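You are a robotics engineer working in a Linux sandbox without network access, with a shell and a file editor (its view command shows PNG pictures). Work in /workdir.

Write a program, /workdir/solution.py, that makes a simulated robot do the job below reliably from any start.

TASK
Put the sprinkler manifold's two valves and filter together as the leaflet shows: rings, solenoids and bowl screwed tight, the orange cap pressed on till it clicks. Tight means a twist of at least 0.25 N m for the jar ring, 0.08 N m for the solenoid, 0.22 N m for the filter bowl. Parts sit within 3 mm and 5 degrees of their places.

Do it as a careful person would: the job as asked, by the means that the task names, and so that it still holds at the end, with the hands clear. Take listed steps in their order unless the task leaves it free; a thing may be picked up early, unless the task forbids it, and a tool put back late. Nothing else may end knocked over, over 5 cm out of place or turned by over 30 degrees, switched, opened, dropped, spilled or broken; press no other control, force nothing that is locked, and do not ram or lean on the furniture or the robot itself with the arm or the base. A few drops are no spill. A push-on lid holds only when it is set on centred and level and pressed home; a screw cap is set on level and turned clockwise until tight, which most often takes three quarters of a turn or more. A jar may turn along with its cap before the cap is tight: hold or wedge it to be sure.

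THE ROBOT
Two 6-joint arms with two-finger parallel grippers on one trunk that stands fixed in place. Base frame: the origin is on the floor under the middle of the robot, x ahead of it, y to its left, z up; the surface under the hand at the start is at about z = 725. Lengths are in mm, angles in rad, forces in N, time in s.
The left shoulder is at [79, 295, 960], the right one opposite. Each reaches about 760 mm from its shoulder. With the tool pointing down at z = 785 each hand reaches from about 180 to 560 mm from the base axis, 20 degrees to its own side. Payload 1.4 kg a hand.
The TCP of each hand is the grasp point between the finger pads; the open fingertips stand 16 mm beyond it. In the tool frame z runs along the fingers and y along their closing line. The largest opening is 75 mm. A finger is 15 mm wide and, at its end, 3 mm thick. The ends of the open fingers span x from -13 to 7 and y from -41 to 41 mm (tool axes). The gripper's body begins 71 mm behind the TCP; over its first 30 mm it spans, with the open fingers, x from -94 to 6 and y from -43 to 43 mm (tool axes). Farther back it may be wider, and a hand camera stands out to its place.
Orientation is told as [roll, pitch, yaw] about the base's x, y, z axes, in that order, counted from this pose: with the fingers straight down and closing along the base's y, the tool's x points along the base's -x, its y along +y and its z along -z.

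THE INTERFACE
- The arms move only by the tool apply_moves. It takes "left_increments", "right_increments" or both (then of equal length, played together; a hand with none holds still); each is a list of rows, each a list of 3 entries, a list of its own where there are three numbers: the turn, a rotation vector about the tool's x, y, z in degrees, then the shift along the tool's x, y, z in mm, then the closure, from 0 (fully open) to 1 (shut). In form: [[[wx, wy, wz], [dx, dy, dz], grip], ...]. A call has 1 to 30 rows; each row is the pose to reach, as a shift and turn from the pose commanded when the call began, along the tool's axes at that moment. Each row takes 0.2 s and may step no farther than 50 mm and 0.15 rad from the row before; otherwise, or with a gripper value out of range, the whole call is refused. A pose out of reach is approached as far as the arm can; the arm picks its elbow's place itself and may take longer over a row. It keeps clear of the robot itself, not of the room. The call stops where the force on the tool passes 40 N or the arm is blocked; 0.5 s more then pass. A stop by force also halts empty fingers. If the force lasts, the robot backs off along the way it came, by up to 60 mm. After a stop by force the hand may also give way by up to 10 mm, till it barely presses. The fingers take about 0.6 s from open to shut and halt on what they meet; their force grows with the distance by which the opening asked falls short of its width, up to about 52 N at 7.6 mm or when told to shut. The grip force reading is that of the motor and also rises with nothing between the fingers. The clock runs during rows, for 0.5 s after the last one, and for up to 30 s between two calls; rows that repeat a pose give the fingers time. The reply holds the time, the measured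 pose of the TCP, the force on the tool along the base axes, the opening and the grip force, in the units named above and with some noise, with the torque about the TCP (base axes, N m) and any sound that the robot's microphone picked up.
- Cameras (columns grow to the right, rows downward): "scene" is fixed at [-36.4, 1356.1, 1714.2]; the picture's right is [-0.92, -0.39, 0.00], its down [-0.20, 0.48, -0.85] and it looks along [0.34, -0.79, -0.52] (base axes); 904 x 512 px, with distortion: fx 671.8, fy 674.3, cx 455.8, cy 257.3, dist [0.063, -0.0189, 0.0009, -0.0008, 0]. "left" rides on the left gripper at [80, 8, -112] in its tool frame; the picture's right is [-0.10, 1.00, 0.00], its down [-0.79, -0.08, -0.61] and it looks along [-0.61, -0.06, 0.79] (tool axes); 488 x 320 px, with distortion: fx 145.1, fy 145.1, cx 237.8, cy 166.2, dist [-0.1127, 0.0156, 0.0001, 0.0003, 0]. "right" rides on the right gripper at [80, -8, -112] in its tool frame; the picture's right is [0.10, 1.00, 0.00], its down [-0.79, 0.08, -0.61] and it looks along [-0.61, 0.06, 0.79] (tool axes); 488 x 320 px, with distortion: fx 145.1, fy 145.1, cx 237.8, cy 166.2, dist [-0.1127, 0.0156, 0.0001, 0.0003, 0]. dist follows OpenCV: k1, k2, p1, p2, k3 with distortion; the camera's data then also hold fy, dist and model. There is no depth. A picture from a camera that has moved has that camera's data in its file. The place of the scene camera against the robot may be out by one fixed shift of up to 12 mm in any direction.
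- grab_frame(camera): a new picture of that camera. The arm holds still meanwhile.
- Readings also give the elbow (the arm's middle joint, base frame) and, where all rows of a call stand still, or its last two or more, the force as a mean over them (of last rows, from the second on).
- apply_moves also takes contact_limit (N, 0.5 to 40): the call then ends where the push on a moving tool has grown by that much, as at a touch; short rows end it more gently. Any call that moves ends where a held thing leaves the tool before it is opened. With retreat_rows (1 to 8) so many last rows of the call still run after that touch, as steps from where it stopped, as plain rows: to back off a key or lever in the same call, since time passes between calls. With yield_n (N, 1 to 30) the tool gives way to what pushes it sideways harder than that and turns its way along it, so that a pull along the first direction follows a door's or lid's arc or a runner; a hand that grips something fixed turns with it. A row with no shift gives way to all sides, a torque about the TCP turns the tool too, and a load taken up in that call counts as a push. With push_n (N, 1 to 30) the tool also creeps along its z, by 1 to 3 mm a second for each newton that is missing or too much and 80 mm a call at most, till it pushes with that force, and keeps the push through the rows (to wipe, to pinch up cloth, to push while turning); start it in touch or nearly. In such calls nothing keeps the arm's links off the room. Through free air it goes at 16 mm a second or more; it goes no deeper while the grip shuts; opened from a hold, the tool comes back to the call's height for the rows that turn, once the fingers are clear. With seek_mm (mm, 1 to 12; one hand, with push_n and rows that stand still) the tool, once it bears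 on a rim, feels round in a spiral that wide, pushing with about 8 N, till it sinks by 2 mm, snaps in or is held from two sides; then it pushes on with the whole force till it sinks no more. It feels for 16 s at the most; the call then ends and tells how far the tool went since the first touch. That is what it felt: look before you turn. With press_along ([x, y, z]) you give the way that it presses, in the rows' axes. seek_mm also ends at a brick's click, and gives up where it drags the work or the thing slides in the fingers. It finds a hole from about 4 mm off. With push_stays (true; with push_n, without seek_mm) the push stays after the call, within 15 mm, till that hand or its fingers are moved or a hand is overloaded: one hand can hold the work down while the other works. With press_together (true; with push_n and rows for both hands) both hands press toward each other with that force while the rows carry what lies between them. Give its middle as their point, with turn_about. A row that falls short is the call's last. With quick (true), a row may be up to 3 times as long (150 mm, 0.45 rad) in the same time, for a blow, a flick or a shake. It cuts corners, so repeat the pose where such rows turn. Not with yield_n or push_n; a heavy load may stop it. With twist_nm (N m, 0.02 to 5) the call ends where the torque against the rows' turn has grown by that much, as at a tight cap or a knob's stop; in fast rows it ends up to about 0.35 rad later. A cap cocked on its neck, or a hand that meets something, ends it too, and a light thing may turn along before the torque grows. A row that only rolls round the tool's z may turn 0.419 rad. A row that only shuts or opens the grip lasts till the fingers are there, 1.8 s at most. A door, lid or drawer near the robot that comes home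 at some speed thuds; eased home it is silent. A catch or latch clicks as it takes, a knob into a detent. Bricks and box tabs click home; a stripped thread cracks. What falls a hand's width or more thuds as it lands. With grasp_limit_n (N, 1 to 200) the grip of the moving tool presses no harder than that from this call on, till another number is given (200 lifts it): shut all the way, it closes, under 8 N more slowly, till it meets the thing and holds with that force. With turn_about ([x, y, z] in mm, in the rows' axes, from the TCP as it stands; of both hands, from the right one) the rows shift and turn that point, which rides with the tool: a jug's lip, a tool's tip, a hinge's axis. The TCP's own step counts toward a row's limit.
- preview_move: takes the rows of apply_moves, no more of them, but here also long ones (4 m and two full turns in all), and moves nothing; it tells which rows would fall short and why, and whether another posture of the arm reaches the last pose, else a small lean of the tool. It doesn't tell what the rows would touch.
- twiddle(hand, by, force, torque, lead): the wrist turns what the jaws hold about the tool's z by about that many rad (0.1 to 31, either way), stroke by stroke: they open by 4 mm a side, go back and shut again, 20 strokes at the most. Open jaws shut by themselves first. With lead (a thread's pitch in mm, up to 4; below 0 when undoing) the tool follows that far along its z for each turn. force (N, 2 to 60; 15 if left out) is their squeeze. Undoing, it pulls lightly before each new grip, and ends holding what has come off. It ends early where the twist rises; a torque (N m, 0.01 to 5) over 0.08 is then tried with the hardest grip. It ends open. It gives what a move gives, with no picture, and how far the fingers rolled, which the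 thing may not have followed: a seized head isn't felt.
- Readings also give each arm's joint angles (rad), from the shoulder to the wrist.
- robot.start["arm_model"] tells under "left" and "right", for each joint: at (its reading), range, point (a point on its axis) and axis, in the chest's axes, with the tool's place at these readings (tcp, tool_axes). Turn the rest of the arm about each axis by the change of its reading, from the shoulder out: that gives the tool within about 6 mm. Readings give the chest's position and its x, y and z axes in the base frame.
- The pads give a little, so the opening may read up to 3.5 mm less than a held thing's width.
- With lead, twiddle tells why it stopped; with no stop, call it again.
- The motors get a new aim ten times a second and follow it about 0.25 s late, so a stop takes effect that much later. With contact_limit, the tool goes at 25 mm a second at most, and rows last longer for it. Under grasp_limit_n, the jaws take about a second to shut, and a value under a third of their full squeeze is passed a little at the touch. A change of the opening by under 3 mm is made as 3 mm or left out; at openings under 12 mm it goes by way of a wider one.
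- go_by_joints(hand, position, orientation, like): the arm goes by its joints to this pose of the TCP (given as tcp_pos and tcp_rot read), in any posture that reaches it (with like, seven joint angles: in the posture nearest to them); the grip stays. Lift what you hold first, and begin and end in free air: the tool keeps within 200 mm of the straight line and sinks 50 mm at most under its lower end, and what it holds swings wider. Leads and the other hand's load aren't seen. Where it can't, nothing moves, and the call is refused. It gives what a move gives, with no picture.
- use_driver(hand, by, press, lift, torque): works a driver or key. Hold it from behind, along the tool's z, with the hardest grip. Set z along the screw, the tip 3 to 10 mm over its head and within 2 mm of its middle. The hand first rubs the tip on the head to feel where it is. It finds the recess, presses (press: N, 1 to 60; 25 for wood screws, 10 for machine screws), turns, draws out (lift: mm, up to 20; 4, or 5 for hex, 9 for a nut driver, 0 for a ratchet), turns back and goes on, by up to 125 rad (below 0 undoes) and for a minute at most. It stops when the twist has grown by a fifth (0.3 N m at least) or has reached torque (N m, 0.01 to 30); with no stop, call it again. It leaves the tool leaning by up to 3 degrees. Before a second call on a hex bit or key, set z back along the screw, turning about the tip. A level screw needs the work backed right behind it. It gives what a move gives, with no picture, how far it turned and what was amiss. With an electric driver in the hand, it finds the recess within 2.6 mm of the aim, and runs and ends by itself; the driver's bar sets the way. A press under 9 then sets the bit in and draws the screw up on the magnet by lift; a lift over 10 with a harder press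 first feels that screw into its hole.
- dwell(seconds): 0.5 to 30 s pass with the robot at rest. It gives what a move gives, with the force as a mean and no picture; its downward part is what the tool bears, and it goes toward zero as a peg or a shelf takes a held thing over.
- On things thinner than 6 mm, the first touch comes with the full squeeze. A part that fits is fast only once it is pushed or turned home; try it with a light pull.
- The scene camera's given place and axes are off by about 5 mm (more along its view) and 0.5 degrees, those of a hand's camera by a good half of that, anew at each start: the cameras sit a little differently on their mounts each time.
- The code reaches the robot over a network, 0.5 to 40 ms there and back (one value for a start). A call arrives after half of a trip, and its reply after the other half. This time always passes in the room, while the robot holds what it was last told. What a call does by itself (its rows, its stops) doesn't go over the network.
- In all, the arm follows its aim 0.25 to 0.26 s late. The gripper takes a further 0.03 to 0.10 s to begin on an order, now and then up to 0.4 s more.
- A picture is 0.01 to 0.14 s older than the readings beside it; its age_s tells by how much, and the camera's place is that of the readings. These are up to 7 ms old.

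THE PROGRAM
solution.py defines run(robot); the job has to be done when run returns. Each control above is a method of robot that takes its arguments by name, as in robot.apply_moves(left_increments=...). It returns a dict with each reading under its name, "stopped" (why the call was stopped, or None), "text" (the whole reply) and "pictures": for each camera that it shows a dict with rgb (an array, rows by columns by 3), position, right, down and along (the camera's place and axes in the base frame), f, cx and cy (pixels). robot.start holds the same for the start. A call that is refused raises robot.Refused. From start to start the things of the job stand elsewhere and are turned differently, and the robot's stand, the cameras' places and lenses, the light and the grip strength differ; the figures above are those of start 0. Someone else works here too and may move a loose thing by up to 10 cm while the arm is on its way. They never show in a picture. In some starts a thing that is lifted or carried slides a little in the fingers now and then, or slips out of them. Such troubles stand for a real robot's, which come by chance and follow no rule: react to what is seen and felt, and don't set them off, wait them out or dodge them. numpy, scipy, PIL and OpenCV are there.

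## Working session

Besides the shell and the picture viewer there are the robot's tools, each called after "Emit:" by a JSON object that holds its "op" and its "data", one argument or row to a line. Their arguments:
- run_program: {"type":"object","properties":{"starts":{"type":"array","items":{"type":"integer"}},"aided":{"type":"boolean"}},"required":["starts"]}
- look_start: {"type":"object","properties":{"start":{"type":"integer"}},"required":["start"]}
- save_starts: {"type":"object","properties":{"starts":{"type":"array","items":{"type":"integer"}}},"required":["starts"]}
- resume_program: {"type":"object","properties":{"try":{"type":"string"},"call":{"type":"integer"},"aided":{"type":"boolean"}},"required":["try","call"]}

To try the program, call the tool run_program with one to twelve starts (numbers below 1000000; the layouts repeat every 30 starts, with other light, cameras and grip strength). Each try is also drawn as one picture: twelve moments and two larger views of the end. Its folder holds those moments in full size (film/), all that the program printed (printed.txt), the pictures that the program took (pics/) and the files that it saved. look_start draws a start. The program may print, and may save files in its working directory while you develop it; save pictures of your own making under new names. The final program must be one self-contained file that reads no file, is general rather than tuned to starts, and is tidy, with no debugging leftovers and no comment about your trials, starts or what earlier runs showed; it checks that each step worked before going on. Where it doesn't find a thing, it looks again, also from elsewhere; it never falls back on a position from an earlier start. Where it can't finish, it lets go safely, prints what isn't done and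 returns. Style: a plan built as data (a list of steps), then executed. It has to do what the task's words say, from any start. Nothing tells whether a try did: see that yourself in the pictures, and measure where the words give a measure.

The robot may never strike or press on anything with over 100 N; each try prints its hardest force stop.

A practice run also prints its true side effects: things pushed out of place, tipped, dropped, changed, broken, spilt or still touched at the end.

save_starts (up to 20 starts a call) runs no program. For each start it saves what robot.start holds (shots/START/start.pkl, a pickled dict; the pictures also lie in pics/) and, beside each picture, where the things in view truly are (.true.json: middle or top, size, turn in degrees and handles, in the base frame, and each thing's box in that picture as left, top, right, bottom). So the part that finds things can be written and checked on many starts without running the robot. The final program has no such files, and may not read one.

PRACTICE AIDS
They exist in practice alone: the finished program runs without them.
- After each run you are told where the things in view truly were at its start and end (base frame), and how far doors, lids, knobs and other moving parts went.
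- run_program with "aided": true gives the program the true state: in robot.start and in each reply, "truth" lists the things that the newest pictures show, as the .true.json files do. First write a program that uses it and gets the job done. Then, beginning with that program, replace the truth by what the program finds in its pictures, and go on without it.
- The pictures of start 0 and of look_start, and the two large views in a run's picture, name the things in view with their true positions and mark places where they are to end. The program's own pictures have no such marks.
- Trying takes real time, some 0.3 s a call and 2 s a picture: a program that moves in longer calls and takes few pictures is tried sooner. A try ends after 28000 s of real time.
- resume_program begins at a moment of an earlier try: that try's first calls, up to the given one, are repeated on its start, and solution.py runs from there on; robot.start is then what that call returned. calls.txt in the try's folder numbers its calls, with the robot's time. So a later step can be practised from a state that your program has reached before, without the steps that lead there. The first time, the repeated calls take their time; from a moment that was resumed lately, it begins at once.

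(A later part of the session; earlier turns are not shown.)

```bash
cd /workdir; cat src/f_bench.py; cat dev/exp.py
```

```text
# ---------------------------------------------------------------- the bench: looking and getting about

LINK = Lathe([(0, -40, MIRROR), (42, -40), (42, 40), (0, 40)])
UNSEEN = [(Box((-300, 230), (-360, 360), (-12, 95)), frame())]
CAMERA_NOISE = spread(.03 * DEG, .12)


def find_board(pictures):
    """The board's rough pose: a wooden oblong with a dark middle, on green, in the fixed camera."""
    view, cell = View(pictures["scene"]), 4
    xs, ys = np.arange(100, 1100, cell), np.arange(-800, 700, cell)
    pixels = view.project(np.stack(grid(xs, ys, [BOARD_TOP]), 1))
    red, green, blue = np.log(view.sample(pixels) + 10).T
    warmth = np.clip(2 * red - green - blue, -.2, .8) * view.shows(pixels)
    top = np.dstack([warmth.reshape(len(xs), -1), .5 * np.clip(green, 3.8, 4.8).reshape(len(xs), -1)])
    best = (-np.inf, None)
    for heading in np.arange(-24, 25, 3) * DEG:
        x, y, _ = (np.stack(grid(np.arange(-65, 66), np.arange(-100, 101), [0]), 1) * cell @ turn(Z, heading)).T
        wood = (abs(x) < BOARD_HALF[0]) & (abs(y) < BOARD_HALF[1])
        dark = (abs(x - 35) < 48) & (abs(y) < 122)
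        rim = (abs(x + 15) < BOARD_HALF[0] + 15) & (abs(y) < BOARD_HALF[1] + 20) & ~wood
        wood &= ~dark
        pattern = np.stack([wood / wood.sum() - .6 * rim / rim.sum() - .4 * dark / dark.sum(),
                            .4 * wood / wood.sum() - .4 * dark / dark.sum()], 1).reshape(131, 201, 2)
        score = cv2.matchTemplate(top.astype(np.float32), pattern.astype(np.float32), cv2.TM_CCORR)
        i, j = np.unravel_index(score.argmax(), score.shape)
        if score[i, j] > best[0]:
            best = score[i, j], frame(turn(Z, heading), (xs[i + 65], ys[j + 100], BOARD_TOP))
    return best[1]


def likeness(seen, expected):
    ratio = np.log((seen + 12) / (expected + 12))
    light = ratio.mean(-1, keepdims=True)
    return np.exp(-.5 * ((light[..., 0] / .45) ** 2 + (norm(ratio - light) / .18) ** 2))


def search(score, mean, covariance, rounds, draws, random):
    """The cross-entropy method: draw, keep the best and draw again around them."""
    for _ in range(rounds):
        tries = np.vstack([mean, random.multivariate_normal(mean, covariance, draws, method="eigh")])
        scores = score(tries)
        best = tries[np.argsort(-scores)[:draws // 8]]
        mean, covariance = best[:draws // 16].mean(0), .2 * covariance + .9 * np.cov(best.T)
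    return best[0], scores.max()


def part_balls(kind):
    """Balls along the rims and flanks of a part."""
    balls = []
    for radius, _, low, high in kind.shape.drums:
        z, a = grid(np.linspace(low + 1, high - 1, int((high - low) / 14) + 2),
                    np.linspace(0, 2 * np.pi, int(radius / 2) + 4, endpoint=False))
        balls.append(np.c_[(radius - 1) * np.cos(a), (radius - 1) * np.sin(a), z, 1 + 0 * z])
    return np.vstack(balls)


class Bench:
    """What is known of the board, the manifold, the parts and the two arms."""

    def __init__(self, robot):
        self.robot = robot
        self.arms = [Arm(robot, hand) for hand in SIDES]
        self.board = find_board(robot.start["pictures"])
        self.manifold, self.manifold_doubt = self.board, spread(0, 0)
        self.parts, self.surveyed = [], False
        self.loosen(.6)
        self.random = np.random.default_rng(0)

    def other(self, arm):
        return self.arms[arm is self.arms[0]]

    def loosen(self, play):
        """The manifold may have shifted between its cleats, and the board on the table."""
        self.manifold_doubt = self.manifold_doubt + spread((1e-5, 1e-5, play / 150), (play, play, 1e-3))
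        for arm in self.arms:
            arm.calibration.loosen(play)

    def fixture(self, *skipped):
        """The board, the manifold and the parts that are fitted to it."""
        return (placed(self.board, BOARD) + placed(self.manifold, MANIFOLD)
                + [p.body for p in self.parts if p.port and p not in skipped])

    def scenery(self, *skipped):
        """The table and the loose parts."""
        skipped += tuple(arm.part for arm in self.arms)
        return placed(self.board, TABLE) + [p.body for p in self.parts if not p.port and p not in skipped]

    def all_but(self, *skipped):
        return self.fixture(*skipped) + self.scenery(*skipped)

    def arm_bodies(self, arm):
        return arm.bodies(arm.pose) + [(LINK, shift(*p)) for p in arm.link_balls(arm.readings)]

    def obstacles(self, *skipped):
        return self.all_but(*skipped) + placed(self.board, SURROUNDINGS + ([] if self.surveyed else UNSEEN))

    # ---- looking

    def look(self, arm):
        """Take a picture with a hand's camera, and find the camera's pose by the fixture."""
        view = View(self.robot.grab_frame(camera=arm.hand)["pictures"][arm.hand])
        expected = view.pose = arm.calibration.camera(arm.readings)
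        doubt = arm.calibration.doubt(arm.readings) + CAMERA_NOISE
        others = self.scenery() + [(a.part.body[0], a.pose @ a.hold) for a in self.arms if a.part]
        view.hands = arm.bodies(arm.pose) + self.arm_bodies(self.other(arm))
        view.balance(self.fixture() + others)
        fits = [self.fit_camera(arm, view, expected, doubt, others)]
        if fits[0][0] < .33:
            fits.append(self.fit_camera(arm, view, expected, doubt + spread(1 * DEG, 4), others))
        share, pose, manifold_motion, before, after = max(fits, key=lambda fit: fit[0])
        view.trusted = share > .25
        view.pose = pose if view.trusted else expected
        if view.trusted:
            # What the picture alone says is what the fit has gained over the prediction.
            stiffness = np.linalg.inv(before[:6, :6])
            noise = np.linalg.inv(np.linalg.inv(after[:6, :6]) - .9999 * stiffness)
            step = untwist(pose @ inverse(expected), expected[:3, 3])
            seen = twist(step + noise @ stiffness @ step, expected[:3, 3]) @ expected
            arm.calibration.learn(arm.readings, seen, noise + CAMERA_NOISE)
            self.shift_manifold(manifold_motion, after[6:, 6:])
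        view.hands[:len(PALM) + 2] = arm.bodies(view.pose @ inverse(arm.mount))
        seen_by(self, arm, view, locals())  #dbg
        return view

    def fit_camera(self, arm, view, expected, doubt, others):
        """Fit the camera and the manifold together: the share of the outline that was found, the
        camera's pose, the manifold's motion, and the doubt about both before and after."""
        view.pose, middle = expected, self.manifold[:3, 3]
        before = np.block([[doubt, np.zeros((6, 6))], [np.zeros((6, 6)), self.manifold_doubt]])
        blur = view.focal[0] * np.sqrt(np.trace(doubt[:3, :3]) + np.trace(doubt[3:, 3:]) / 200 ** 2)
        if blur > 6:
            self.place_roughly(view, doubt, others)
        for reach in (8, 5, 3) if blur > 4 else (5, 3):
            view.hands[:len(PALM) + 2] = arm.bodies(view.pose @ inverse(arm.mount))
            edges = find_edges(view, self.fixture(), others, reach)
            if edges is None:
                return 0, expected, frame(), before, before
            slopes = np.c_[-edges.slopes(view.eye), edges.slopes(middle) * (edges.owners >= len(BOARD))[:, None]]
            prior = np.r_[untwist(expected @ inverse(view.pose), view.eye), np.zeros(6)]
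            x, information, share = fit_edges([edges], slopes, prior, before * 3, reach)
            view.pose = twist(x[:6], view.eye) @ view.pose
        return share, view.pose, twist(x[6:], middle), before, np.linalg.inv(information / 3 + np.linalg.inv(before))

    def shift_manifold(self, motion, doubt):
        self.manifold, self.manifold_doubt = motion @ self.manifold, doubt
        for part in self.parts:
            if part.port:
                part.pose = motion @ part.pose

    def place_roughly(self, view, doubt, others):
        """Bring the camera near its pose by the colours of the board, the manifold and the table."""
        pixels = view.pixels(6)
        rays = view.rays(pixels)
        depth, colours, _ = cast(self.fixture() + others, view.eye, rays)
        free = cast(view.hands, view.eye, rays)[2] < 0
        mask = np.zeros(view.image.shape[:2], np.float32)
        mask[tuple(pixels[free].astype(int).T[::-1])] = 1
        mask = cv2.dilate(mask, np.ones((6, 6)))
        points = view.eye + rays * np.minimum(depth, 1e4)[:, None]
        near = (abs(carry(inverse(self.board), points) + [40, 0, 0]) < [185, 350, 100]).all(1)
        keep = self.random.permutation(np.flatnonzero(free & near & np.isfinite(colours[:, 0])))[:900]
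        soft, stiffness = cv2.GaussianBlur(view.image, None, 1.5), np.linalg.inv(doubt)

        def score(xs):
            pixels = view.project(carry(inverse(twist(xs, view.eye)), points[keep]))
            shown = view.sample(pixels, mask) * view.shows(pixels)
            return (((likeness(view.sample(pixels, soft), colours[keep]) - .5) * shown).sum(1)
                    - .5 * ((xs @ stiffness) * xs).sum(1))
        if len(keep):
            view.pose = twist(search(score, np.zeros(6), doubt * 1.5, 9, 240, self.random)[0], view.eye) @ view.pose

    # ---- getting about

    def room(self, arm, angles, obstacles, opening=None):
        """The least gap between the arm, with what it holds, and the obstacles, for each set of angles."""
        balls = hand_balls(arm["opening"] if opening is None else opening)
        if arm.part:
            load = part_balls(arm.part.kind)
            balls = np.vstack([balls, np.c_[carry(arm.hold, load[:, :3]), load[:, 3]]])
        links = arm.link_balls(angles)
        points = np.concatenate([carry(arm.tool_at(angles), balls[:, :3]), links], 1)
        radii = np.r_[balls[:, 3], np.full(links.shape[1], 40)]
        return np.minimum(gaps(obstacles, points, radii).min(1),
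                          gaps(self.arm_bodies(self.other(arm)), points[:, ::5], radii[::5] + 30).min(1))

    def route(self, arm, tool):
        """Joint readings that lead to a pose, over whatever stands between, and the room at each."""
        ends = np.array([arm.aim, tool])
        outward = unit((ends[:, :3, 3] - arm.shoulder[:3, 3]) * [1, 1, 0])
        obstacles = self.obstacles()
        wanted = np.minimum(self.room(arm, arm.angles_for(ends), obstacles) - 1.5, 14)
        best = (-np.inf, None)
        for level in (0, 50, 80, 110, 140, 175, 210):
            rise = np.maximum(BOARD_TOP + level - ends[:, 2, 3], 0)[:, None] * (level > 0)
            high = moved(ends, rise * (Z - .25 * outward))
            corners = arm.angles_for(np.array([ends[0], high[0], high[1], ends[1]]))
            if slack(corners[1:3]).min() < min(.02, slack(corners[[0, 3]]).min()) or np.isnan(corners).any():
                continue
            legs = [np.linspace(a, b, int(norm(b - a) / .035) + 2)[1:] for a, b in zip(corners, corners[1:])]
            path = np.vstack(legs)
            away = norm(arm.tool_at(path)[:, None, :3, 3] - ends[:, :3, 3])
            room = self.room(arm, path, obstacles)
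            spare = (room - np.minimum((wanted + .15 * away).min(1), 14)).min()
            if spare > best[0] and room.min() > min(wanted.min(), 4):
                best = spare, (path, room)
            if spare >= 0:
                break
        if best[1] is None:
            raise Trouble("no clear way for the arm")
        return best[1]

    def travel(self, arm, tool):
        if arm.adrift:
            arm.go_by_joints(arm.command)
        path, room = self.route(arm, tool)
        if not arm.follow(path, np.clip(1.3 * minimum_filter1d(room, 5), 7, 28 if arm.part else 39)):
            raise Trouble("the arm was stopped on its way")
        arm.adrift = norm(arm.command[:3, 3] - arm.reading[:3, 3]) > 5

    def rest_pose(self, arm):
        return tool_pose(arm.shoulder[:3, 3] + (240, 110 * arm.side, -20), 25 * DEG * arm.side)

    def park(self, arm):
        if norm(arm.pose[:3, 3] - self.rest_pose(arm)[:3, 3]) > 40:
            self.travel(arm, self.rest_pose(arm))

    def viewpoints(self, arm, target, distance=150, elevation=55 * DEG, aside=0.):
        """Tool poses that show a point, with their costs, the nearest to the wish first."""
        offset = target - arm.shoulder[:3, 3]
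        swing, tilt, below, far = grid(np.arange(-60, 61, 15) * DEG, np.arange(-20, 51, 10) * DEG,
                                       np.array([4, 12, 22]) * DEG, distance * np.array([1, 1.2, 1.45, 1.75, 2.1]))
        heading = np.arctan2(offset[1], offset[0]) + swing
        tools = tool_pose(np.zeros(3), heading, tilt)
        sight = tool_pose(np.zeros(3), heading, tilt + below)[:, :3, 2]
        tools[:, :3, 3] = target - far[:, None] * sight - (tools @ arm.mount)[:, :3, 3]
        angles = arm.angles_for(tools)
        cost = (3 * np.log(far / distance) + 2 * abs(np.pi / 2 - tilt - below - elevation)
                + abs(swing - aside) + abs(below - 12 * DEG))
        order = [i for i in np.argsort(cost) if slack(angles[i]) > .1]
        obstacles = self.obstacles()
        for first in range(0, len(order), 25):
            some = np.array(order[first:first + 25])
            for i in some[self.room(arm, angles[some], obstacles) > 18]:
                yield cost[i], tools[i]

    def look_at(self, arm, target, **wish):
        for _, tool in self.viewpoints(arm, target, **wish):
            self.travel(arm, tool)
            return self.look(arm)
        raise Trouble("no place to look from")

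    def survey(self):
        """Pictures of the whole working area; the first ones also calibrate the hands."""
        stations = [(-60, 60, 0), (-130, 20, -30), (40, 130, 25), (-170, 160, 25), (-110, 270, -20),
                    (60, 280, -30), (50, 260, 30)]
        views = []
        for arm in self.arms:
            self.park(self.other(arm))
            own = []
            for x, y, aside in stations:
                target = carry(self.board, (x, y * arm.side, 0))
                own.append(self.look_at(arm, target, distance=220, aside=aside * DEG * arm.side))
            if not self.surveyed:
                arm.find_fingers(own[:4])
            views += [view for view in own if view.trusted]
        return views
from harness import *
K=S
def sounds(arm): return [l for l in arm.reply['text'].splitlines() if not l.startswith(('left','right','chest','time_s','taken'))]
def hooks(R):
    R.marks=[]
    def mark(b,part,views):
        for v in views[-2:] if len(views)==2 else views[-1:]:
            R.marks.append((f'{getattr(v,"n","")} {getattr(v,"hand","")[:1]}',cv2.imencode('.jpg',np.hstack([closeup(v,part.middle,max(30,part.kind.shape.radius*1.5),200,bb) for bb in ([],[part.body])]),[1,95])[1]))
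    def state(b,arm,step,what):
        if step is None:
            g=[t for t in R.truth or [] if t['name']=='gasket'];R.note(what,arm['opening'],arm['gripper_force'],'tip',S.carry(arm.pose,S.CORNERS[:2])[:,2].min()-737,g and (g[0].get('centre'),g[0].get('tilt'),g[0].get('yaw')));return
        M=S.inverse(step.pose(b,0))@arm.pose@arm.hold
        R.note(what,np.r_[M[:3,3],np.degrees(M[:2,2])],'lag',arm.aim[:3,3]-arm.pose[:3,3],'Fz',arm['wrist_force'][2],*sounds(arm))
    S.mark=mark;S.state=state;S.sounds=sounds
def finish(R,b):
    for k in range(0,len(R.marks),20): sheet([cv2.imdecode(m[1],1) for m in R.marks[k:k+20]],4,f'marks{k//20}.jpg',[m[0] for m in R.marks[k:k+20]])
    end(R,b)
def save(R,b,name):
    b.n=R.n;dump(b,f'ck_{name}.pkl')
def restore(robot,f):
    R=begin(robot);b=undump(f,R);R.n=b.n;hooks(R);return R,b
def tell(R,b,part):
    c=S.carry(S.inverse(b.W),part.middle);T=[t for t in R.truth or [] if KIND.get(t['name']) is part.kind and 'centre' in t]
    if T:
        t=min(T,key=lambda t:S.norm(t['centre']-c));R.note('TRUTH',t['name'],t['centre'],'tilt',t['tilt'],'yaw',t['yaw'],'est-true',c-t['centre'])
def reseed(R,b,part,arm):
    V=[b.look(arm)];c=S.carry(S.inverse(b.W),part.middle)
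    t=min([t for t in R.truth if KIND.get(t['name']) is part.kind and 'centre' in t],key=lambda t:S.norm(t['centre']-c));c=S.carry(b.W,t['centre']);part.pose=S.moved(part.pose,c-part.middle)
    b.park(b.other(arm));V=[b.look_at(arm,c,aside=a) for a in (-.5,.5)];best=[]
    for M in true_pose(t):
        M=b.W@M;m,_,sh=S.fit_bodies(V,[(part.kind.shape,M)],b.all_but(part),c,S.spread(.03 if t['tilt']%180 else 1e-4,(1,1,.3)),(4,3));best.append((sh,m@M))
    part.pose=max(best,key=lambda a:a[0])[1];part.views=V;tell(R,b,part);S.mark(b,part,V)
def start_no():
    import re
    m=re.search(r'start(\d+)',os.getcwd());return int(m.group(1)) if m else 0
def measure(R,b,part,step,arms,what):
    V=[b.look(a) for a in arms];S.refit(b,part,V,S.spread(1*S.DEG,(.8,.8,1.5)));S.mark(b,part,V);tell(R,b,part)
    M=S.inverse(step.pose(b,0))@part.pose;R.note(what,part.kind.name,M[:3,3],np.degrees(M[:2,2]));part.pose=step.pose(b,M[2,3]);return M[2,3]
def do(R,b,step,**o):
    kind=step.kind;part=max([p for p in b.parts if p.kind is kind and not p.port],key=lambda p:p.middle[1])
    if kind.soft:
        for k in range(5):
            S.unseat(b,part);reseed(R,b,part,b.arms[1])
            try: step.plan_leg(b,part);break
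            except S.Trouble: pass
    for k in range(5):
        leg=step.plan_leg(b,part);arm=leg.arm
        try: S.take(b,part,leg)
        except S.Trouble as e:
            R.note(e);tell(R,b,part);arm.set_opening(S.open_width(leg.radius)+8);arm.part=None;S.withdraw(b,arm);reseed(R,b,part,arm)
            if k==3: raise
            continue
        tell(R,b,part)
        if leg.last: break
        S.set_down(b,leg);tell(R,b,part)
    I=S.Insertion(b,step,arm,leg.put);I.approach();arms=I.arms;ok=True;S.state(b,arm,step,'hover');tell(R,b,part)
    try:
        if kind.soft: I.hook();S.sight(b,step,arms);S.state(b,arm,step,'hooked seen')
        else: I.insert()
    except S.Trouble as e: R.note(e);ok=False
    tell(R,b,part)
    c=step.pose(b,0)[:3,3]
    if step.torque:
        for w in arms[1:]: b.park(w)
        arms=arms[:1];arm.through(S.arc(arm.aim,c,0,30*S.DEG));S.state(b,arm,step,'first')
    elif step.home: S.press(arm,step.pose(b,step.rest)[:3,3],o['held']);S.state(b,arm,step,'pressed')
    S.let_go(arm);b.loosen(.4);part.port=step.port
    if kind.soft:
        S.withdraw(b,arm);b.look(arms[-1]);tell(R,b,part)
        T=[t for t in R.truth if t['name']=='gasket'][0];part.pose=step.pose(b,T['centre'][2]-737-2)
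    z=measure(R,b,part,step,arms,'RESULT')
    if step.torque: screw(R,b,step,part,z,**o)
    else: S.withdraw(b,arm)
    if kind is S.CAP:
        arm,cl=S.poke(b,step.pose(b,z+15)[:3,3],(5,10,15,20,25,30,35));measure(R,b,part,step,[arm],'RESULT')
    save(R,b,kind.name);return z
def screw(R,b,step,part,z,force=None,last=None,limit=None,**o):
    leg,span=S.best_stroke(b,part,step.pose(b,step.home));arm,rad,grip=leg.arm,leg.radius,S.inverse(leg.target)@leg.take;tool=part.pose@grip;R.note('stroke',arm.hand,span/S.DEG,np.degrees(np.arccos(-tool[2,2])),S.carry(grip,16*S.Z))
    for a in b.arms:
        if S.norm(a.pose[:3,3]-part.middle)<70: S.withdraw(b,a)
    S.come_near(b,arm,tool,S.open_width(rad));b.look(arm);arm.straight(tool,7);stalls=0;pitch=step.pitch;force=force or step.kind.squeeze;zs=[z]
    for k in range(22):
        c=step.pose(b,z)[:3,3];tool=step.pose(b,z)@grip
        if k: arm.through(np.concatenate([S.arc(tool,c,a,0),[tool]]))
        arm.squeeze(last if last and stalls>=2 else force);w=arm['opening'];p0=arm.pose;f0=S.twist_felt(arm,c)
        ok=arm.through(S.arc(S.moved(tool,-1.5*S.Z),c,0,span,.14 if z>step.home+1.6 else .08),twist_nm=limit or step.torque*1.1)
        a=-S.untwist(arm.pose@S.inverse(p0),c)[2]
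        R.note('turn',k,'z',z,'grip',arm['gripper_force'],w,arm['opening'],'by',a/S.DEG,'felt',f0,S.twist_felt(arm,c),np.array(arm['wrist_force']),*sounds(arm))
        if ok: arm.through([arm.pose])
        arm.set_opening(S.open_width(rad));z=max(z-pitch*a/2/np.pi,step.home-1);part.pose=step.pose(b,z)
        if k%3==2 or not ok or z<step.home+2.5 or step.kind is S.SOLENOID: b.loosen(.3 if ok else 1.5);z=measure(R,b,part,step,[arm],'AT');R.note('board',[t['centre'] for t in R.truth if 'manifold' in t['name'] and 'centre' in t])
        zs.append(z);stalls+=not ok or (len(zs)>3 and zs[-3]-z<.3)
        if stalls>2: break
    S.withdraw(b,arm);measure(R,b,part,step,[arm],'RESULT')
```

Emit:
{"op": "run_program", "data": {
  "starts": [0,2,3,4,9,10,15,24,29],
  "aided": true
}}

```text
start 0: the program ran to its end; ended at 255 s after 173 calls; force stops 0; side effects: none; picture: runs/018_start0/film.png
truly, at the start (base frame, mm): diaphragm middle [408.0, 271.0, 738.0], turned -171.0 degrees; spring middle [407.0, 39.0, 734.0], turned 52.0 degrees; bonnet middle [580.0, 330.0, 760.0], turned -90.0 degrees; plunger middle [406.0, 100.0, 740.0], turned -96.0 degrees; diaphragm middle [473.0, 296.0, 750.0], turned -147.0 degrees; spring middle [432.0, 1.0, 734.0], turned 141.0 degrees; bonnet middle [580.0, 254.0, 760.0], turned -90.0 degrees; plunger middle [545.0, -107.0, 752.0], turned -152.0 degrees; gasket middle [582.0, -162.0, 747.0], turned -90.0 degrees; filter screen middle [552.0, -231.0, 772.0], turned 149.0 degrees; jar ring middle [701.0, 350.0, 746.0], turned 174.0 degrees; solenoid middle [413.0, 179.0, 738.0], turned -179.0 degrees; jar ring middle [678.0, 246.0, 746.0], turned -90.0 degrees; solenoid middle [390.0, -174.0, 738.0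], turned -83.0 degrees; filter bowl middle [721.0, -233.0, 756.0], turned -18.0 degrees; flush cap middle [464.0, -208.0, 744.0], turned 41.0 degrees
truly, at the end (base frame, mm): diaphragm middle [408.0, 271.0, 738.0], turned -171.0 degrees; spring middle [407.0, 39.0, 734.0], turned 52.0 degrees; bonnet middle [580.0, 330.0, 760.0], turned -90.0 degrees; plunger middle [406.0, 100.0, 740.0], turned -96.0 degrees; diaphragm middle [473.0, 296.0, 750.0], turned -147.0 degrees; spring middle [432.0, 1.0, 734.0], turned 141.0 degrees; bonnet middle [580.0, 254.0, 760.0], turned -90.0 degrees; plunger middle [545.0, -107.0, 752.0], turned -151.0 degrees; gasket middle [631.0, 134.0, 786.0], turned -38.0 degrees; filter screen middle [552.0, -231.0, 772.0], turned 149.0 degrees; jar ring middle [701.0, 350.0, 746.0], turned 174.0 degrees; solenoid middle [413.0, 179.0, 738.0], turned -179.0 degrees; jar ring middle [678.0, 246.0, 746.0], turned -90.0 degrees; solenoid middle [390.0, -174.0, 738.0], turned -83.0 degrees; filter bowl middle [719.0, -238.0, 756.0], turned -103.0 degrees; flush cap middle [464.0, -208.0, 744.0], turned 41.0 degrees

start 2: the program ran to its end; ended at 262 s after 170 calls; force stops 0; side effects: none; picture: runs/018_start2/film.png
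truly, at the start (base frame, mm): diaphragm middle [372.0, 44.0, 738.0], turned -166.0 degrees; spring middle [362.0, -118.0, 734.0], turned 92.0 degrees; bonnet middle [368.0, 177.0, 748.0], turned -8.0 degrees; plunger middle [421.0, -161.0, 752.0], turned -12.0 degrees; diaphragm middle [432.0, 121.0, 750.0], turned -100.0 degrees; spring middle [461.0, -180.0, 746.0], turned -103.0 degrees; bonnet middle [530.0, 104.0, 760.0], turned -90.0 degrees; plunger middle [385.0, -62.0, 740.0], turned -122.0 degrees; gasket middle [532.0, -312.0, 747.0], turned -90.0 degrees; filter screen middle [673.0, -405.0, 772.0], turned 24.0 degrees; jar ring middle [679.0, 179.0, 746.0], turned 146.0 degrees; solenoid middle [406.0, -118.0, 750.0], turned 59.0 degrees; jar ring middle [628.0, 96.0, 746.0], turned -90.0 degrees; solenoid middle [338.0, -292.0, 738.0], turned -154.0 degrees; filter bowl middle [628.0, -340.0, 782.0], turned -90.0 degrees; flush cap middle [387.0, -227.0, 732.0], turned -118.0 degrees
truly, at the end (base frame, mm): diaphragm middle [372.0, 44.0, 738.0], turned -166.0 degrees; spring middle [362.0, -118.0, 734.0], turned 92.0 degrees; bonnet middle [368.0, 177.0, 748.0], turned -8.0 degrees; plunger middle [421.0, -161.0, 752.0], turned -12.0 degrees; diaphragm middle [432.0, 121.0, 750.0], turned -100.0 degrees; spring middle [461.0, -180.0, 746.0], turned -103.0 degrees; bonnet middle [530.0, 104.0, 760.0], turned -90.0 degrees; plunger middle [385.0, -62.0, 740.0], turned -122.0 degrees; gasket middle [580.0, -14.0, 783.0], turned -96.0 degrees; jar ring middle [679.0, 179.0, 746.0], turned 146.0 degrees; solenoid middle [408.0, -119.0, 750.0], turned -24.0 degrees; jar ring middle [628.0, 96.0, 746.0], turned -90.0 degrees; solenoid middle [338.0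, -292.0, 738.0], turned -154.0 degrees; filter bowl middle [628.0, -340.0, 782.0], turned -90.0 degrees; flush cap middle [387.0, -227.0, 732.0], turned -118.0 degrees; sprinkler manifold middle [585.0, -100.0, 762.0], turned -90.0 degrees

start 3: the program ran to its end; ended at 285 s after 177 calls; force stops 0; side effects: none; picture: runs/018_start3/film.png
truly, at the start (base frame, mm): diaphragm middle [379.0, 219.0, 738.0], turned -36.0 degrees; spring middle [494.0, -141.0, 746.0], turned -97.0 degrees; bonnet middle [353.0, 134.0, 748.0], turned -159.0 degrees; plunger middle [348.0, -140.0, 740.0], turned 28.0 degrees; diaphragm middle [453.0, 223.0, 750.0], turned -179.0 degrees; spring middle [390.0, 43.0, 732.0], turned -90.0 degrees; bonnet middle [560.0, 154.0, 760.0], turned -94.0 degrees; plunger middle [366.0, -40.0, 740.0], turned 114.0 degrees; gasket middle [532.0, -262.0, 747.0], turned -90.0 degrees; filter screen middle [563.0, -320.0, 772.0], turned -150.0 degrees; jar ring middle [628.0, 232.0, 746.0], turned -90.0 degrees; solenoid middle [421.0, -125.0, 750.0], turned -163.0 degrees; jar ring middle [628.0, 146.0, 746.0], turned -90.0 degrees; solenoid middle [458.0, -300.0, 750.0], turned 0.0 degrees; filter bowl middle [654.0, -354.0, 759.0], turned -103.0 degrees; flush cap middle [367.0, -200.0, 732.0], turned -35.0 degrees
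truly, at the end (base frame, mm): diaphragm middle [379.0, 219.0, 738.0], turned -36.0 degrees; spring middle [494.0, -141.0, 746.0], turned -97.0 degrees; bonnet middle [353.0, 134.0, 748.0], turned -159.0 degrees; plunger middle [348.0, -140.0, 740.0], turned 28.0 degrees; spring middle [390.0, 43.0, 732.0], turned -90.0 degrees; bonnet middle [560.0, 154.0, 760.0], turned -94.0 degrees; plunger middle [366.0, -40.0, 740.0], turned 114.0 degrees; gasket middle [581.0, 37.0, 785.0], turned -28.0 degrees; filter screen middle [563.0, -320.0, 772.0], turned -150.0 degrees; jar ring middle [628.0, 232.0, 746.0], turned -90.0 degrees; solenoid middle [421.0, -127.0, 750.0], turned -79.0 degrees; jar ring middle [628.0, 146.0, 746.0], turned -90.0 degrees; solenoid middle [459.0, -298.0, 750.0], turned 66.0 degrees; filter bowl middle [648.0, -354.0, 758.0], turned -170.0 degrees; flush cap middle [367.0, -200.0, 732.0], turned -35.0 degrees; sprinkler manifold middle [585.0, -50.0, 762.0], turned -90.0 degrees

start 4: the program ran to its end; ended at 275 s after 173 calls; force stops 0; side effects: none; picture: runs/018_start4/film.png
truly, at the start (base frame, mm): diaphragm middle [386.0, 131.0, 740.0], turned 83.0 degrees; spring middle [381.0, -140.0, 734.0], turned -122.0 degrees; bonnet middle [368.0, 200.0, 748.0], turned 1.0 degrees; plunger middle [492.0, -221.0, 752.0], turned 2.0 degrees; diaphragm middle [547.0, 199.0, 750.0], turned 124.0 degrees; spring middle [381.0, -16.0, 734.0], turned 101.0 degrees; bonnet middle [554.0, 123.0, 760.0], turned 125.0 degrees; plunger middle [367.0, -74.0, 740.0], turned -9.0 degrees; gasket middle [532.0, -312.0, 747.0], turned -90.0 degrees; filter screen middle [490.0, -381.0, 772.0], turned -171.0 degrees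; jar ring middle [628.0, 182.0, 746.0], turned -90.0 degrees; solenoid middle [379.0, -162.0, 741.0], turned 114.0 degrees; jar ring middle [628.0, 96.0, 746.0], turned -90.0 degrees; solenoid middle [379.0, -242.0, 738.0], turned 167.0 degrees; filter bowl middle [647.0, -400.0, 759.0], turned -107.0 degrees; flush cap middle [347.0, -312.0, 732.0], turned 110.0 degrees
truly, at the end (base frame, mm): diaphragm middle [386.0, 131.0, 740.0], turned 83.0 degrees; spring middle [381.0, -140.0, 734.0], turned -122.0 degrees; bonnet middle [368.0, 200.0, 748.0], turned 1.0 degrees; plunger middle [492.0, -221.0, 752.0], turned 2.0 degrees; diaphragm middle [547.0, 199.0, 750.0], turned 124.0 degrees; spring middle [381.0, -16.0, 734.0], turned 101.0 degrees; bonnet middle [554.0, 123.0, 760.0], turned 125.0 degrees; plunger middle [367.0, -74.0, 740.0], turned -9.0 degrees; gasket middle [581.0, -13.0, 785.0], turned -70.0 degrees; filter screen middle [490.0, -381.0, 772.0], turned -171.0 degrees; jar ring middle [628.0, 182.0, 746.0], turned -90.0 degrees; solenoid middle [379.0, -163.0, 741.0], turned 115.0 degrees; jar ring middle [628.0, 96.0, 746.0], turned -90.0 degrees; solenoid middle [379.0, -242.0, 738.0], turned 167.0 degrees; filter bowl middle [642.0, -400.0, 759.0], turned -171.0 degrees; flush cap middle [347.0, -312.0, 732.0], turned 110.0 degrees

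start 9: the program ran to its end; ended at 246 s after 167 calls; force stops 0; side effects: none; picture: runs/018_start9/film.png
truly, at the start (base frame, mm): diaphragm middle [346.0, 251.0, 738.0], turned 164.0 degrees; spring middle [410.0, 169.0, 746.0], turned 20.0 degrees; bonnet middle [360.0, 334.0, 748.0], turned 18.0 degrees; plunger middle [465.0, -33.0, 752.0], turned 145.0 degrees; diaphragm middle [431.0, 334.0, 750.0], turned 65.0 degrees; spring middle [376.0, 131.0, 734.0], turned -125.0 degrees; bonnet middle [530.0, 254.0, 760.0], turned -90.0 degrees; plunger middle [350.0, 169.0, 740.0], turned -141.0 degrees; gasket middle [532.0, -162.0, 747.0], turned -90.0 degrees; filter screen middle [522.0, -262.0, 772.0], turned -144.0 degrees; jar ring middle [609.0, 332.0, 746.0], turned -3.0 degrees; solenoid middle [342.0, 30.0, 738.0], turned 41.0 degrees; jar ring middle [628.0, 246.0, 746.0], turned -90.0 degrees; solenoid middle [417.0, -63.0, 750.0], turned 13.0 degrees; filter bowl middle [599.0, -230.0, 759.0], turned 9.0 degrees; flush cap middle [428.0, -237.0, 744.0], turned -85.0 degrees
truly, at the end (base frame, mm): diaphragm middle [346.0, 251.0, 738.0], turned 164.0 degrees; spring middle [410.0, 169.0, 746.0], turned 20.0 degrees; bonnet middle [360.0, 334.0, 748.0], turned 18.0 degrees; plunger middle [465.0, -33.0, 752.0], turned 145.0 degrees; spring middle [376.0, 131.0, 734.0], turned -125.0 degrees; bonnet middle [530.0, 254.0, 760.0], turned -90.0 degrees; plunger middle [350.0, 169.0, 740.0], turned -141.0 degrees; gasket middle [580.0, 136.0, 787.0], turned -87.0 degrees; filter screen middle [522.0, -262.0, 772.0], turned -144.0 degrees; jar ring middle [609.0, 332.0, 746.0], turned -3.0 degrees; solenoid middle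 [342.0, 30.0, 738.0], turned 41.0 degrees; jar ring middle [628.0, 246.0, 746.0], turned -90.0 degrees; solenoid middle [417.0, -63.0, 750.0], turned 13.0 degrees; filter bowl middle [599.0, -230.0, 759.0], turned 9.0 degrees; flush cap middle [428.0, -237.0, 744.0], turned -85.0 degrees; sprinkler manifold middle [585.0, 50.0, 762.0], turned -90.0 degrees

start 10: the program ran to its end; ended at 253 s after 171 calls; force stops 0; side effects: none; picture: runs/018_start10/film.png
truly, at the start (base frame, mm): diaphragm middle [424.0, 273.0, 750.0], turned 176.0 degrees; spring middle [369.0, 129.0, 734.0], turned -114.0 degrees; bonnet middle [377.0, 198.0, 748.0], turned 81.0 degrees; plunger middle [408.0, -24.0, 752.0], turned -172.0 degrees; diaphragm middle [466.0, 213.0, 750.0], turned -98.0 degrees; spring middle [385.0, 81.0, 734.0], turned 38.0 degrees; bonnet middle [556.0, 205.0, 760.0], turned 81.0 degrees; plunger middle [508.0, -153.0, 752.0], turned 103.0 degrees; gasket middle [532.0, -212.0, 747.0], turned -90.0 degrees; filter screen middle [668.0, -304.0, 772.0], turned -65.0 degrees; jar ring middle [628.0, 282.0, 746.0], turned -90.0 degrees; solenoid middle [369.0, -26.0, 738.0], turned 123.0 degrees; jar ring middle [628.0, 196.0, 746.0], turned -90.0 degrees; solenoid middle [359.0, -257.0, 738.0], turned 160.0 degrees; filter bowl middle [582.0, -288.0, 759.0], turned 160.0 degrees; flush cap middle [369.0, -314.0, 732.0], turned 10.0 degrees
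truly, at the end (base frame, mm): diaphragm middle [424.0, 273.0, 750.0], turned 176.0 degrees; spring middle [369.0, 129.0, 734.0], turned -114.0 degrees; bonnet middle [377.0, 198.0, 748.0], turned 81.0 degrees; plunger middle [408.0, -24.0, 752.0], turned -172.0 degrees; diaphragm middle [466.0, 213.0, 750.0], turned -98.0 degrees; spring middle [385.0, 81.0, 734.0], turned 38.0 degrees; bonnet middle [556.0, 205.0, 760.0], turned 81.0 degrees; plunger middle [508.0, -153.0, 752.0], turned 103.0 degrees; gasket middle [583.0, 88.0, 786.0], turned -8.0 degrees; filter screen middle [668.0, -304.0, 772.0], turned -65.0 degrees; jar ring middle [628.0, 282.0, 746.0], turned -90.0 degrees; solenoid middle [369.0, -26.0, 738.0], turned 123.0 degrees; jar ring middle [628.0, 196.0, 746.0], turned -90.0 degrees; solenoid middle [359.0, -257.0, 738.0], turned 160.0 degrees; filter bowl middle [582.0, -288.0, 759.0], turned 160.0 degrees; flush cap middle [369.0, -314.0, 732.0], turned 10.0 degrees

start 15: the program ran to its end; ended at 257 s after 175 calls; force stops 0; side effects: none; picture: runs/018_start15/film.png
truly, at the start (base frame, mm): diaphragm middle [440.0, 230.0, 750.0], turned -90.0 degrees; spring middle [344.0, 53.0, 734.0], turned 156.0 degrees; bonnet middle [377.0, 215.0, 748.0], turned 19.0 degrees; plunger middle [379.0, -48.0, 740.0], turned -42.0 degrees; diaphragm middle [343.0, 131.0, 738.0], turned -115.0 degrees; spring middle [389.0, -85.0, 734.0], turned -145.0 degrees; bonnet middle [530.0, 154.0, 760.0], turned -90.0 degrees; plunger middle [442.0, -109.0, 752.0], turned -134.0 degrees; gasket middle [532.0, -262.0, 747.0], turned -90.0 degrees; filter screen middle [618.0, -347.0, 772.0], turned -161.0 degrees; jar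 ring middle [647.0, 261.0, 746.0], turned -121.0 degrees; solenoid middle [405.0, 49.0, 750.0], turned 135.0 degrees; jar ring middle [628.0, 146.0, 746.0], turned -90.0 degrees; solenoid middle [349.0, -156.0, 738.0], turned -43.0 degrees; filter bowl middle [628.0, -290.0, 782.0], turned -90.0 degrees; flush cap middle [381.0, -269.0, 732.0], turned 108.0 degrees
truly, at the end (base frame, mm): diaphragm middle [440.0, 230.0, 750.0], turned -90.0 degrees; spring middle [344.0, 53.0, 734.0], turned 156.0 degrees; bonnet middle [377.0, 215.0, 748.0], turned 19.0 degrees; plunger middle [379.0, -48.0, 740.0], turned -42.0 degrees; diaphragm middle [343.0, 131.0, 738.0], turned -115.0 degrees; spring middle [389.0, -85.0, 734.0], turned -145.0 degrees; bonnet middle [530.0, 154.0, 760.0], turned -90.0 degrees; plunger middle [442.0, -109.0, 752.0], turned -134.0 degrees; gasket middle [581.0, 36.0, 785.0], turned -115.0 degrees; filter screen middle [618.0, -347.0, 772.0], turned -161.0 degrees; jar ring middle [647.0, 261.0, 746.0], turned -121.0 degrees; solenoid middle [405.0, 52.0, 750.0], turned 82.0 degrees; jar ring middle [628.0, 146.0, 746.0], turned -90.0 degrees; solenoid middle [349.0, -156.0, 738.0], turned -43.0 degrees; filter bowl middle [624.0, -216.0, 782.0], turned -85.0 degrees; flush cap middle [381.0, -269.0, 732.0], turned 108.0 degrees

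start 24: the program ran to its end; ended at 254 s after 171 calls; force stops 0; side effects: none; picture: runs/018_start24/film.png
truly, at the start (base frame, mm): diaphragm middle [497.0, 256.0, 750.0], turned -139.0 degrees; spring middle [418.0, 74.0, 734.0], turned -20.0 degrees; bonnet middle [580.0, 330.0, 760.0], turned -90.0 degrees; plunger middle [471.0, 169.0, 752.0], turned -119.0 degrees; diaphragm middle [411.0, 298.0, 738.0], turned 136.0 degrees; spring middle [407.0, -35.0, 734.0], turned -67.0 degrees; bonnet middle [567.0, 264.0, 760.0], turned 112.0 degrees; plunger middle [555.0, -91.0, 752.0], turned 27.0 degrees; gasket middle [582.0, -162.0, 747.0], turned -90.0 degrees; filter screen middle [532.0, -216.0, 772.0], turned -73.0 degrees; jar ring middle [678.0, 332.0, 746.0], turned -90.0 degrees; solenoid middle [398.0, 177.0, 738.0], turned -106.0 degrees; jar ring middle [678.0, 246.0, 746.0], turned -90.0 degrees; solenoid middle [453.0, -181.0, 750.0], turned 59.0 degrees; filter bowl middle [693.0, -254.0, 759.0], turned -47.0 degrees; flush cap middle [509.0, -122.0, 744.0], turned 69.0 degrees
truly, at the end (base frame, mm): diaphragm middle [497.0, 256.0, 750.0], turned -139.0 degrees; spring middle [418.0, 74.0, 734.0], turned -20.0 degrees; bonnet middle [580.0, 330.0, 760.0], turned -90.0 degrees; plunger middle [471.0, 169.0, 752.0], turned -119.0 degrees; diaphragm middle [411.0, 298.0, 738.0], turned 136.0 degrees; spring middle [407.0, -35.0, 734.0], turned -67.0 degrees; bonnet middle [567.0, 264.0, 760.0], turned 112.0 degrees; plunger middle [555.0, -91.0, 752.0], turned 27.0 degrees; gasket middle [631.0, 136.0, 779.0], turned -97.0 degrees; filter screen middle [532.0, -216.0, 772.0], turned -73.0 degrees; jar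 ring middle [678.0, 332.0, 746.0], turned -90.0 degrees; solenoid middle [398.0, 177.0, 738.0], turned -106.0 degrees; jar ring middle [678.0, 246.0, 746.0], turned -90.0 degrees; solenoid middle [455.0, -182.0, 750.0], turned -17.0 degrees; filter bowl middle [767.0, -209.0, 748.0], turned -159.0 degrees; flush cap middle [509.0, -122.0, 744.0], turned 69.0 degrees

start 29: the program ran to its end; ended at 256 s after 169 calls; force stops 0; side effects: none; picture: runs/018_start29/film.png
truly, at the start (base frame, mm): diaphragm middle [439.0, 206.0, 750.0], turned 101.0 degrees; spring middle [482.0, -95.0, 746.0], turned -16.0 degrees; bonnet middle [518.0, 271.0, 760.0], turned -126.0 degrees; plunger middle [345.0, 47.0, 740.0], turned -69.0 degrees; diaphragm middle [377.0, 237.0, 738.0], turned 2.0 degrees; spring middle [388.0, 115.0, 734.0], turned -114.0 degrees; bonnet middle [530.0, 204.0, 760.0], turned -90.0 degrees; plunger middle [403.0, 35.0, 752.0], turned 62.0 degrees; gasket middle [532.0, -212.0, 747.0], turned -90.0 degrees; filter screen middle [477.0, -291.0, 772.0], turned -73.0 degrees; jar ring middle [598.0, 312.0, 746.0], turned 73.0 degrees; solenoid middle [358.0, -86.0, 738.0], turned -138.0 degrees; jar ring middle [628.0, 196.0, 746.0], turned -90.0 degrees; solenoid middle [371.0, -238.0, 738.0], turned -173.0 degrees; filter bowl middle [615.0, -237.0, 759.0], turned -45.0 degrees; flush cap middle [352.0, -276.0, 732.0], turned -10.0 degrees
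truly, at the end (base frame, mm): diaphragm middle [439.0, 206.0, 750.0], turned 101.0 degrees; spring middle [482.0, -95.0, 746.0], turned -16.0 degrees; bonnet middle [518.0, 271.0, 760.0], turned -126.0 degrees; plunger middle [345.0, 47.0, 740.0], turned -69.0 degrees; diaphragm middle [377.0, 237.0, 738.0], turned 2.0 degrees; spring middle [388.0, 115.0, 734.0], turned -114.0 degrees; bonnet middle [530.0, 204.0, 760.0], turned -90.0 degrees; plunger middle [403.0, 35.0, 752.0], turned 62.0 degrees; gasket middle [580.0, 83.0, 787.0], turned -91.0 degrees; filter screen middle [477.0, -291.0, 772.0], turned -73.0 degrees; jar ring middle [598.0, 312.0, 746.0], turned 73.0 degrees; solenoid middle [358.0, -86.0, 738.0], turned -138.0 degrees; jar ring middle [628.0, 196.0, 746.0], turned -90.0 degrees; solenoid middle [371.0, -238.0, 738.0], turned -173.0 degrees; filter bowl middle [648.0, -209.0, 759.0], turned 37.0 degrees; flush cap middle [352.0, -276.0, 732.0], turned -10.0 degrees
```

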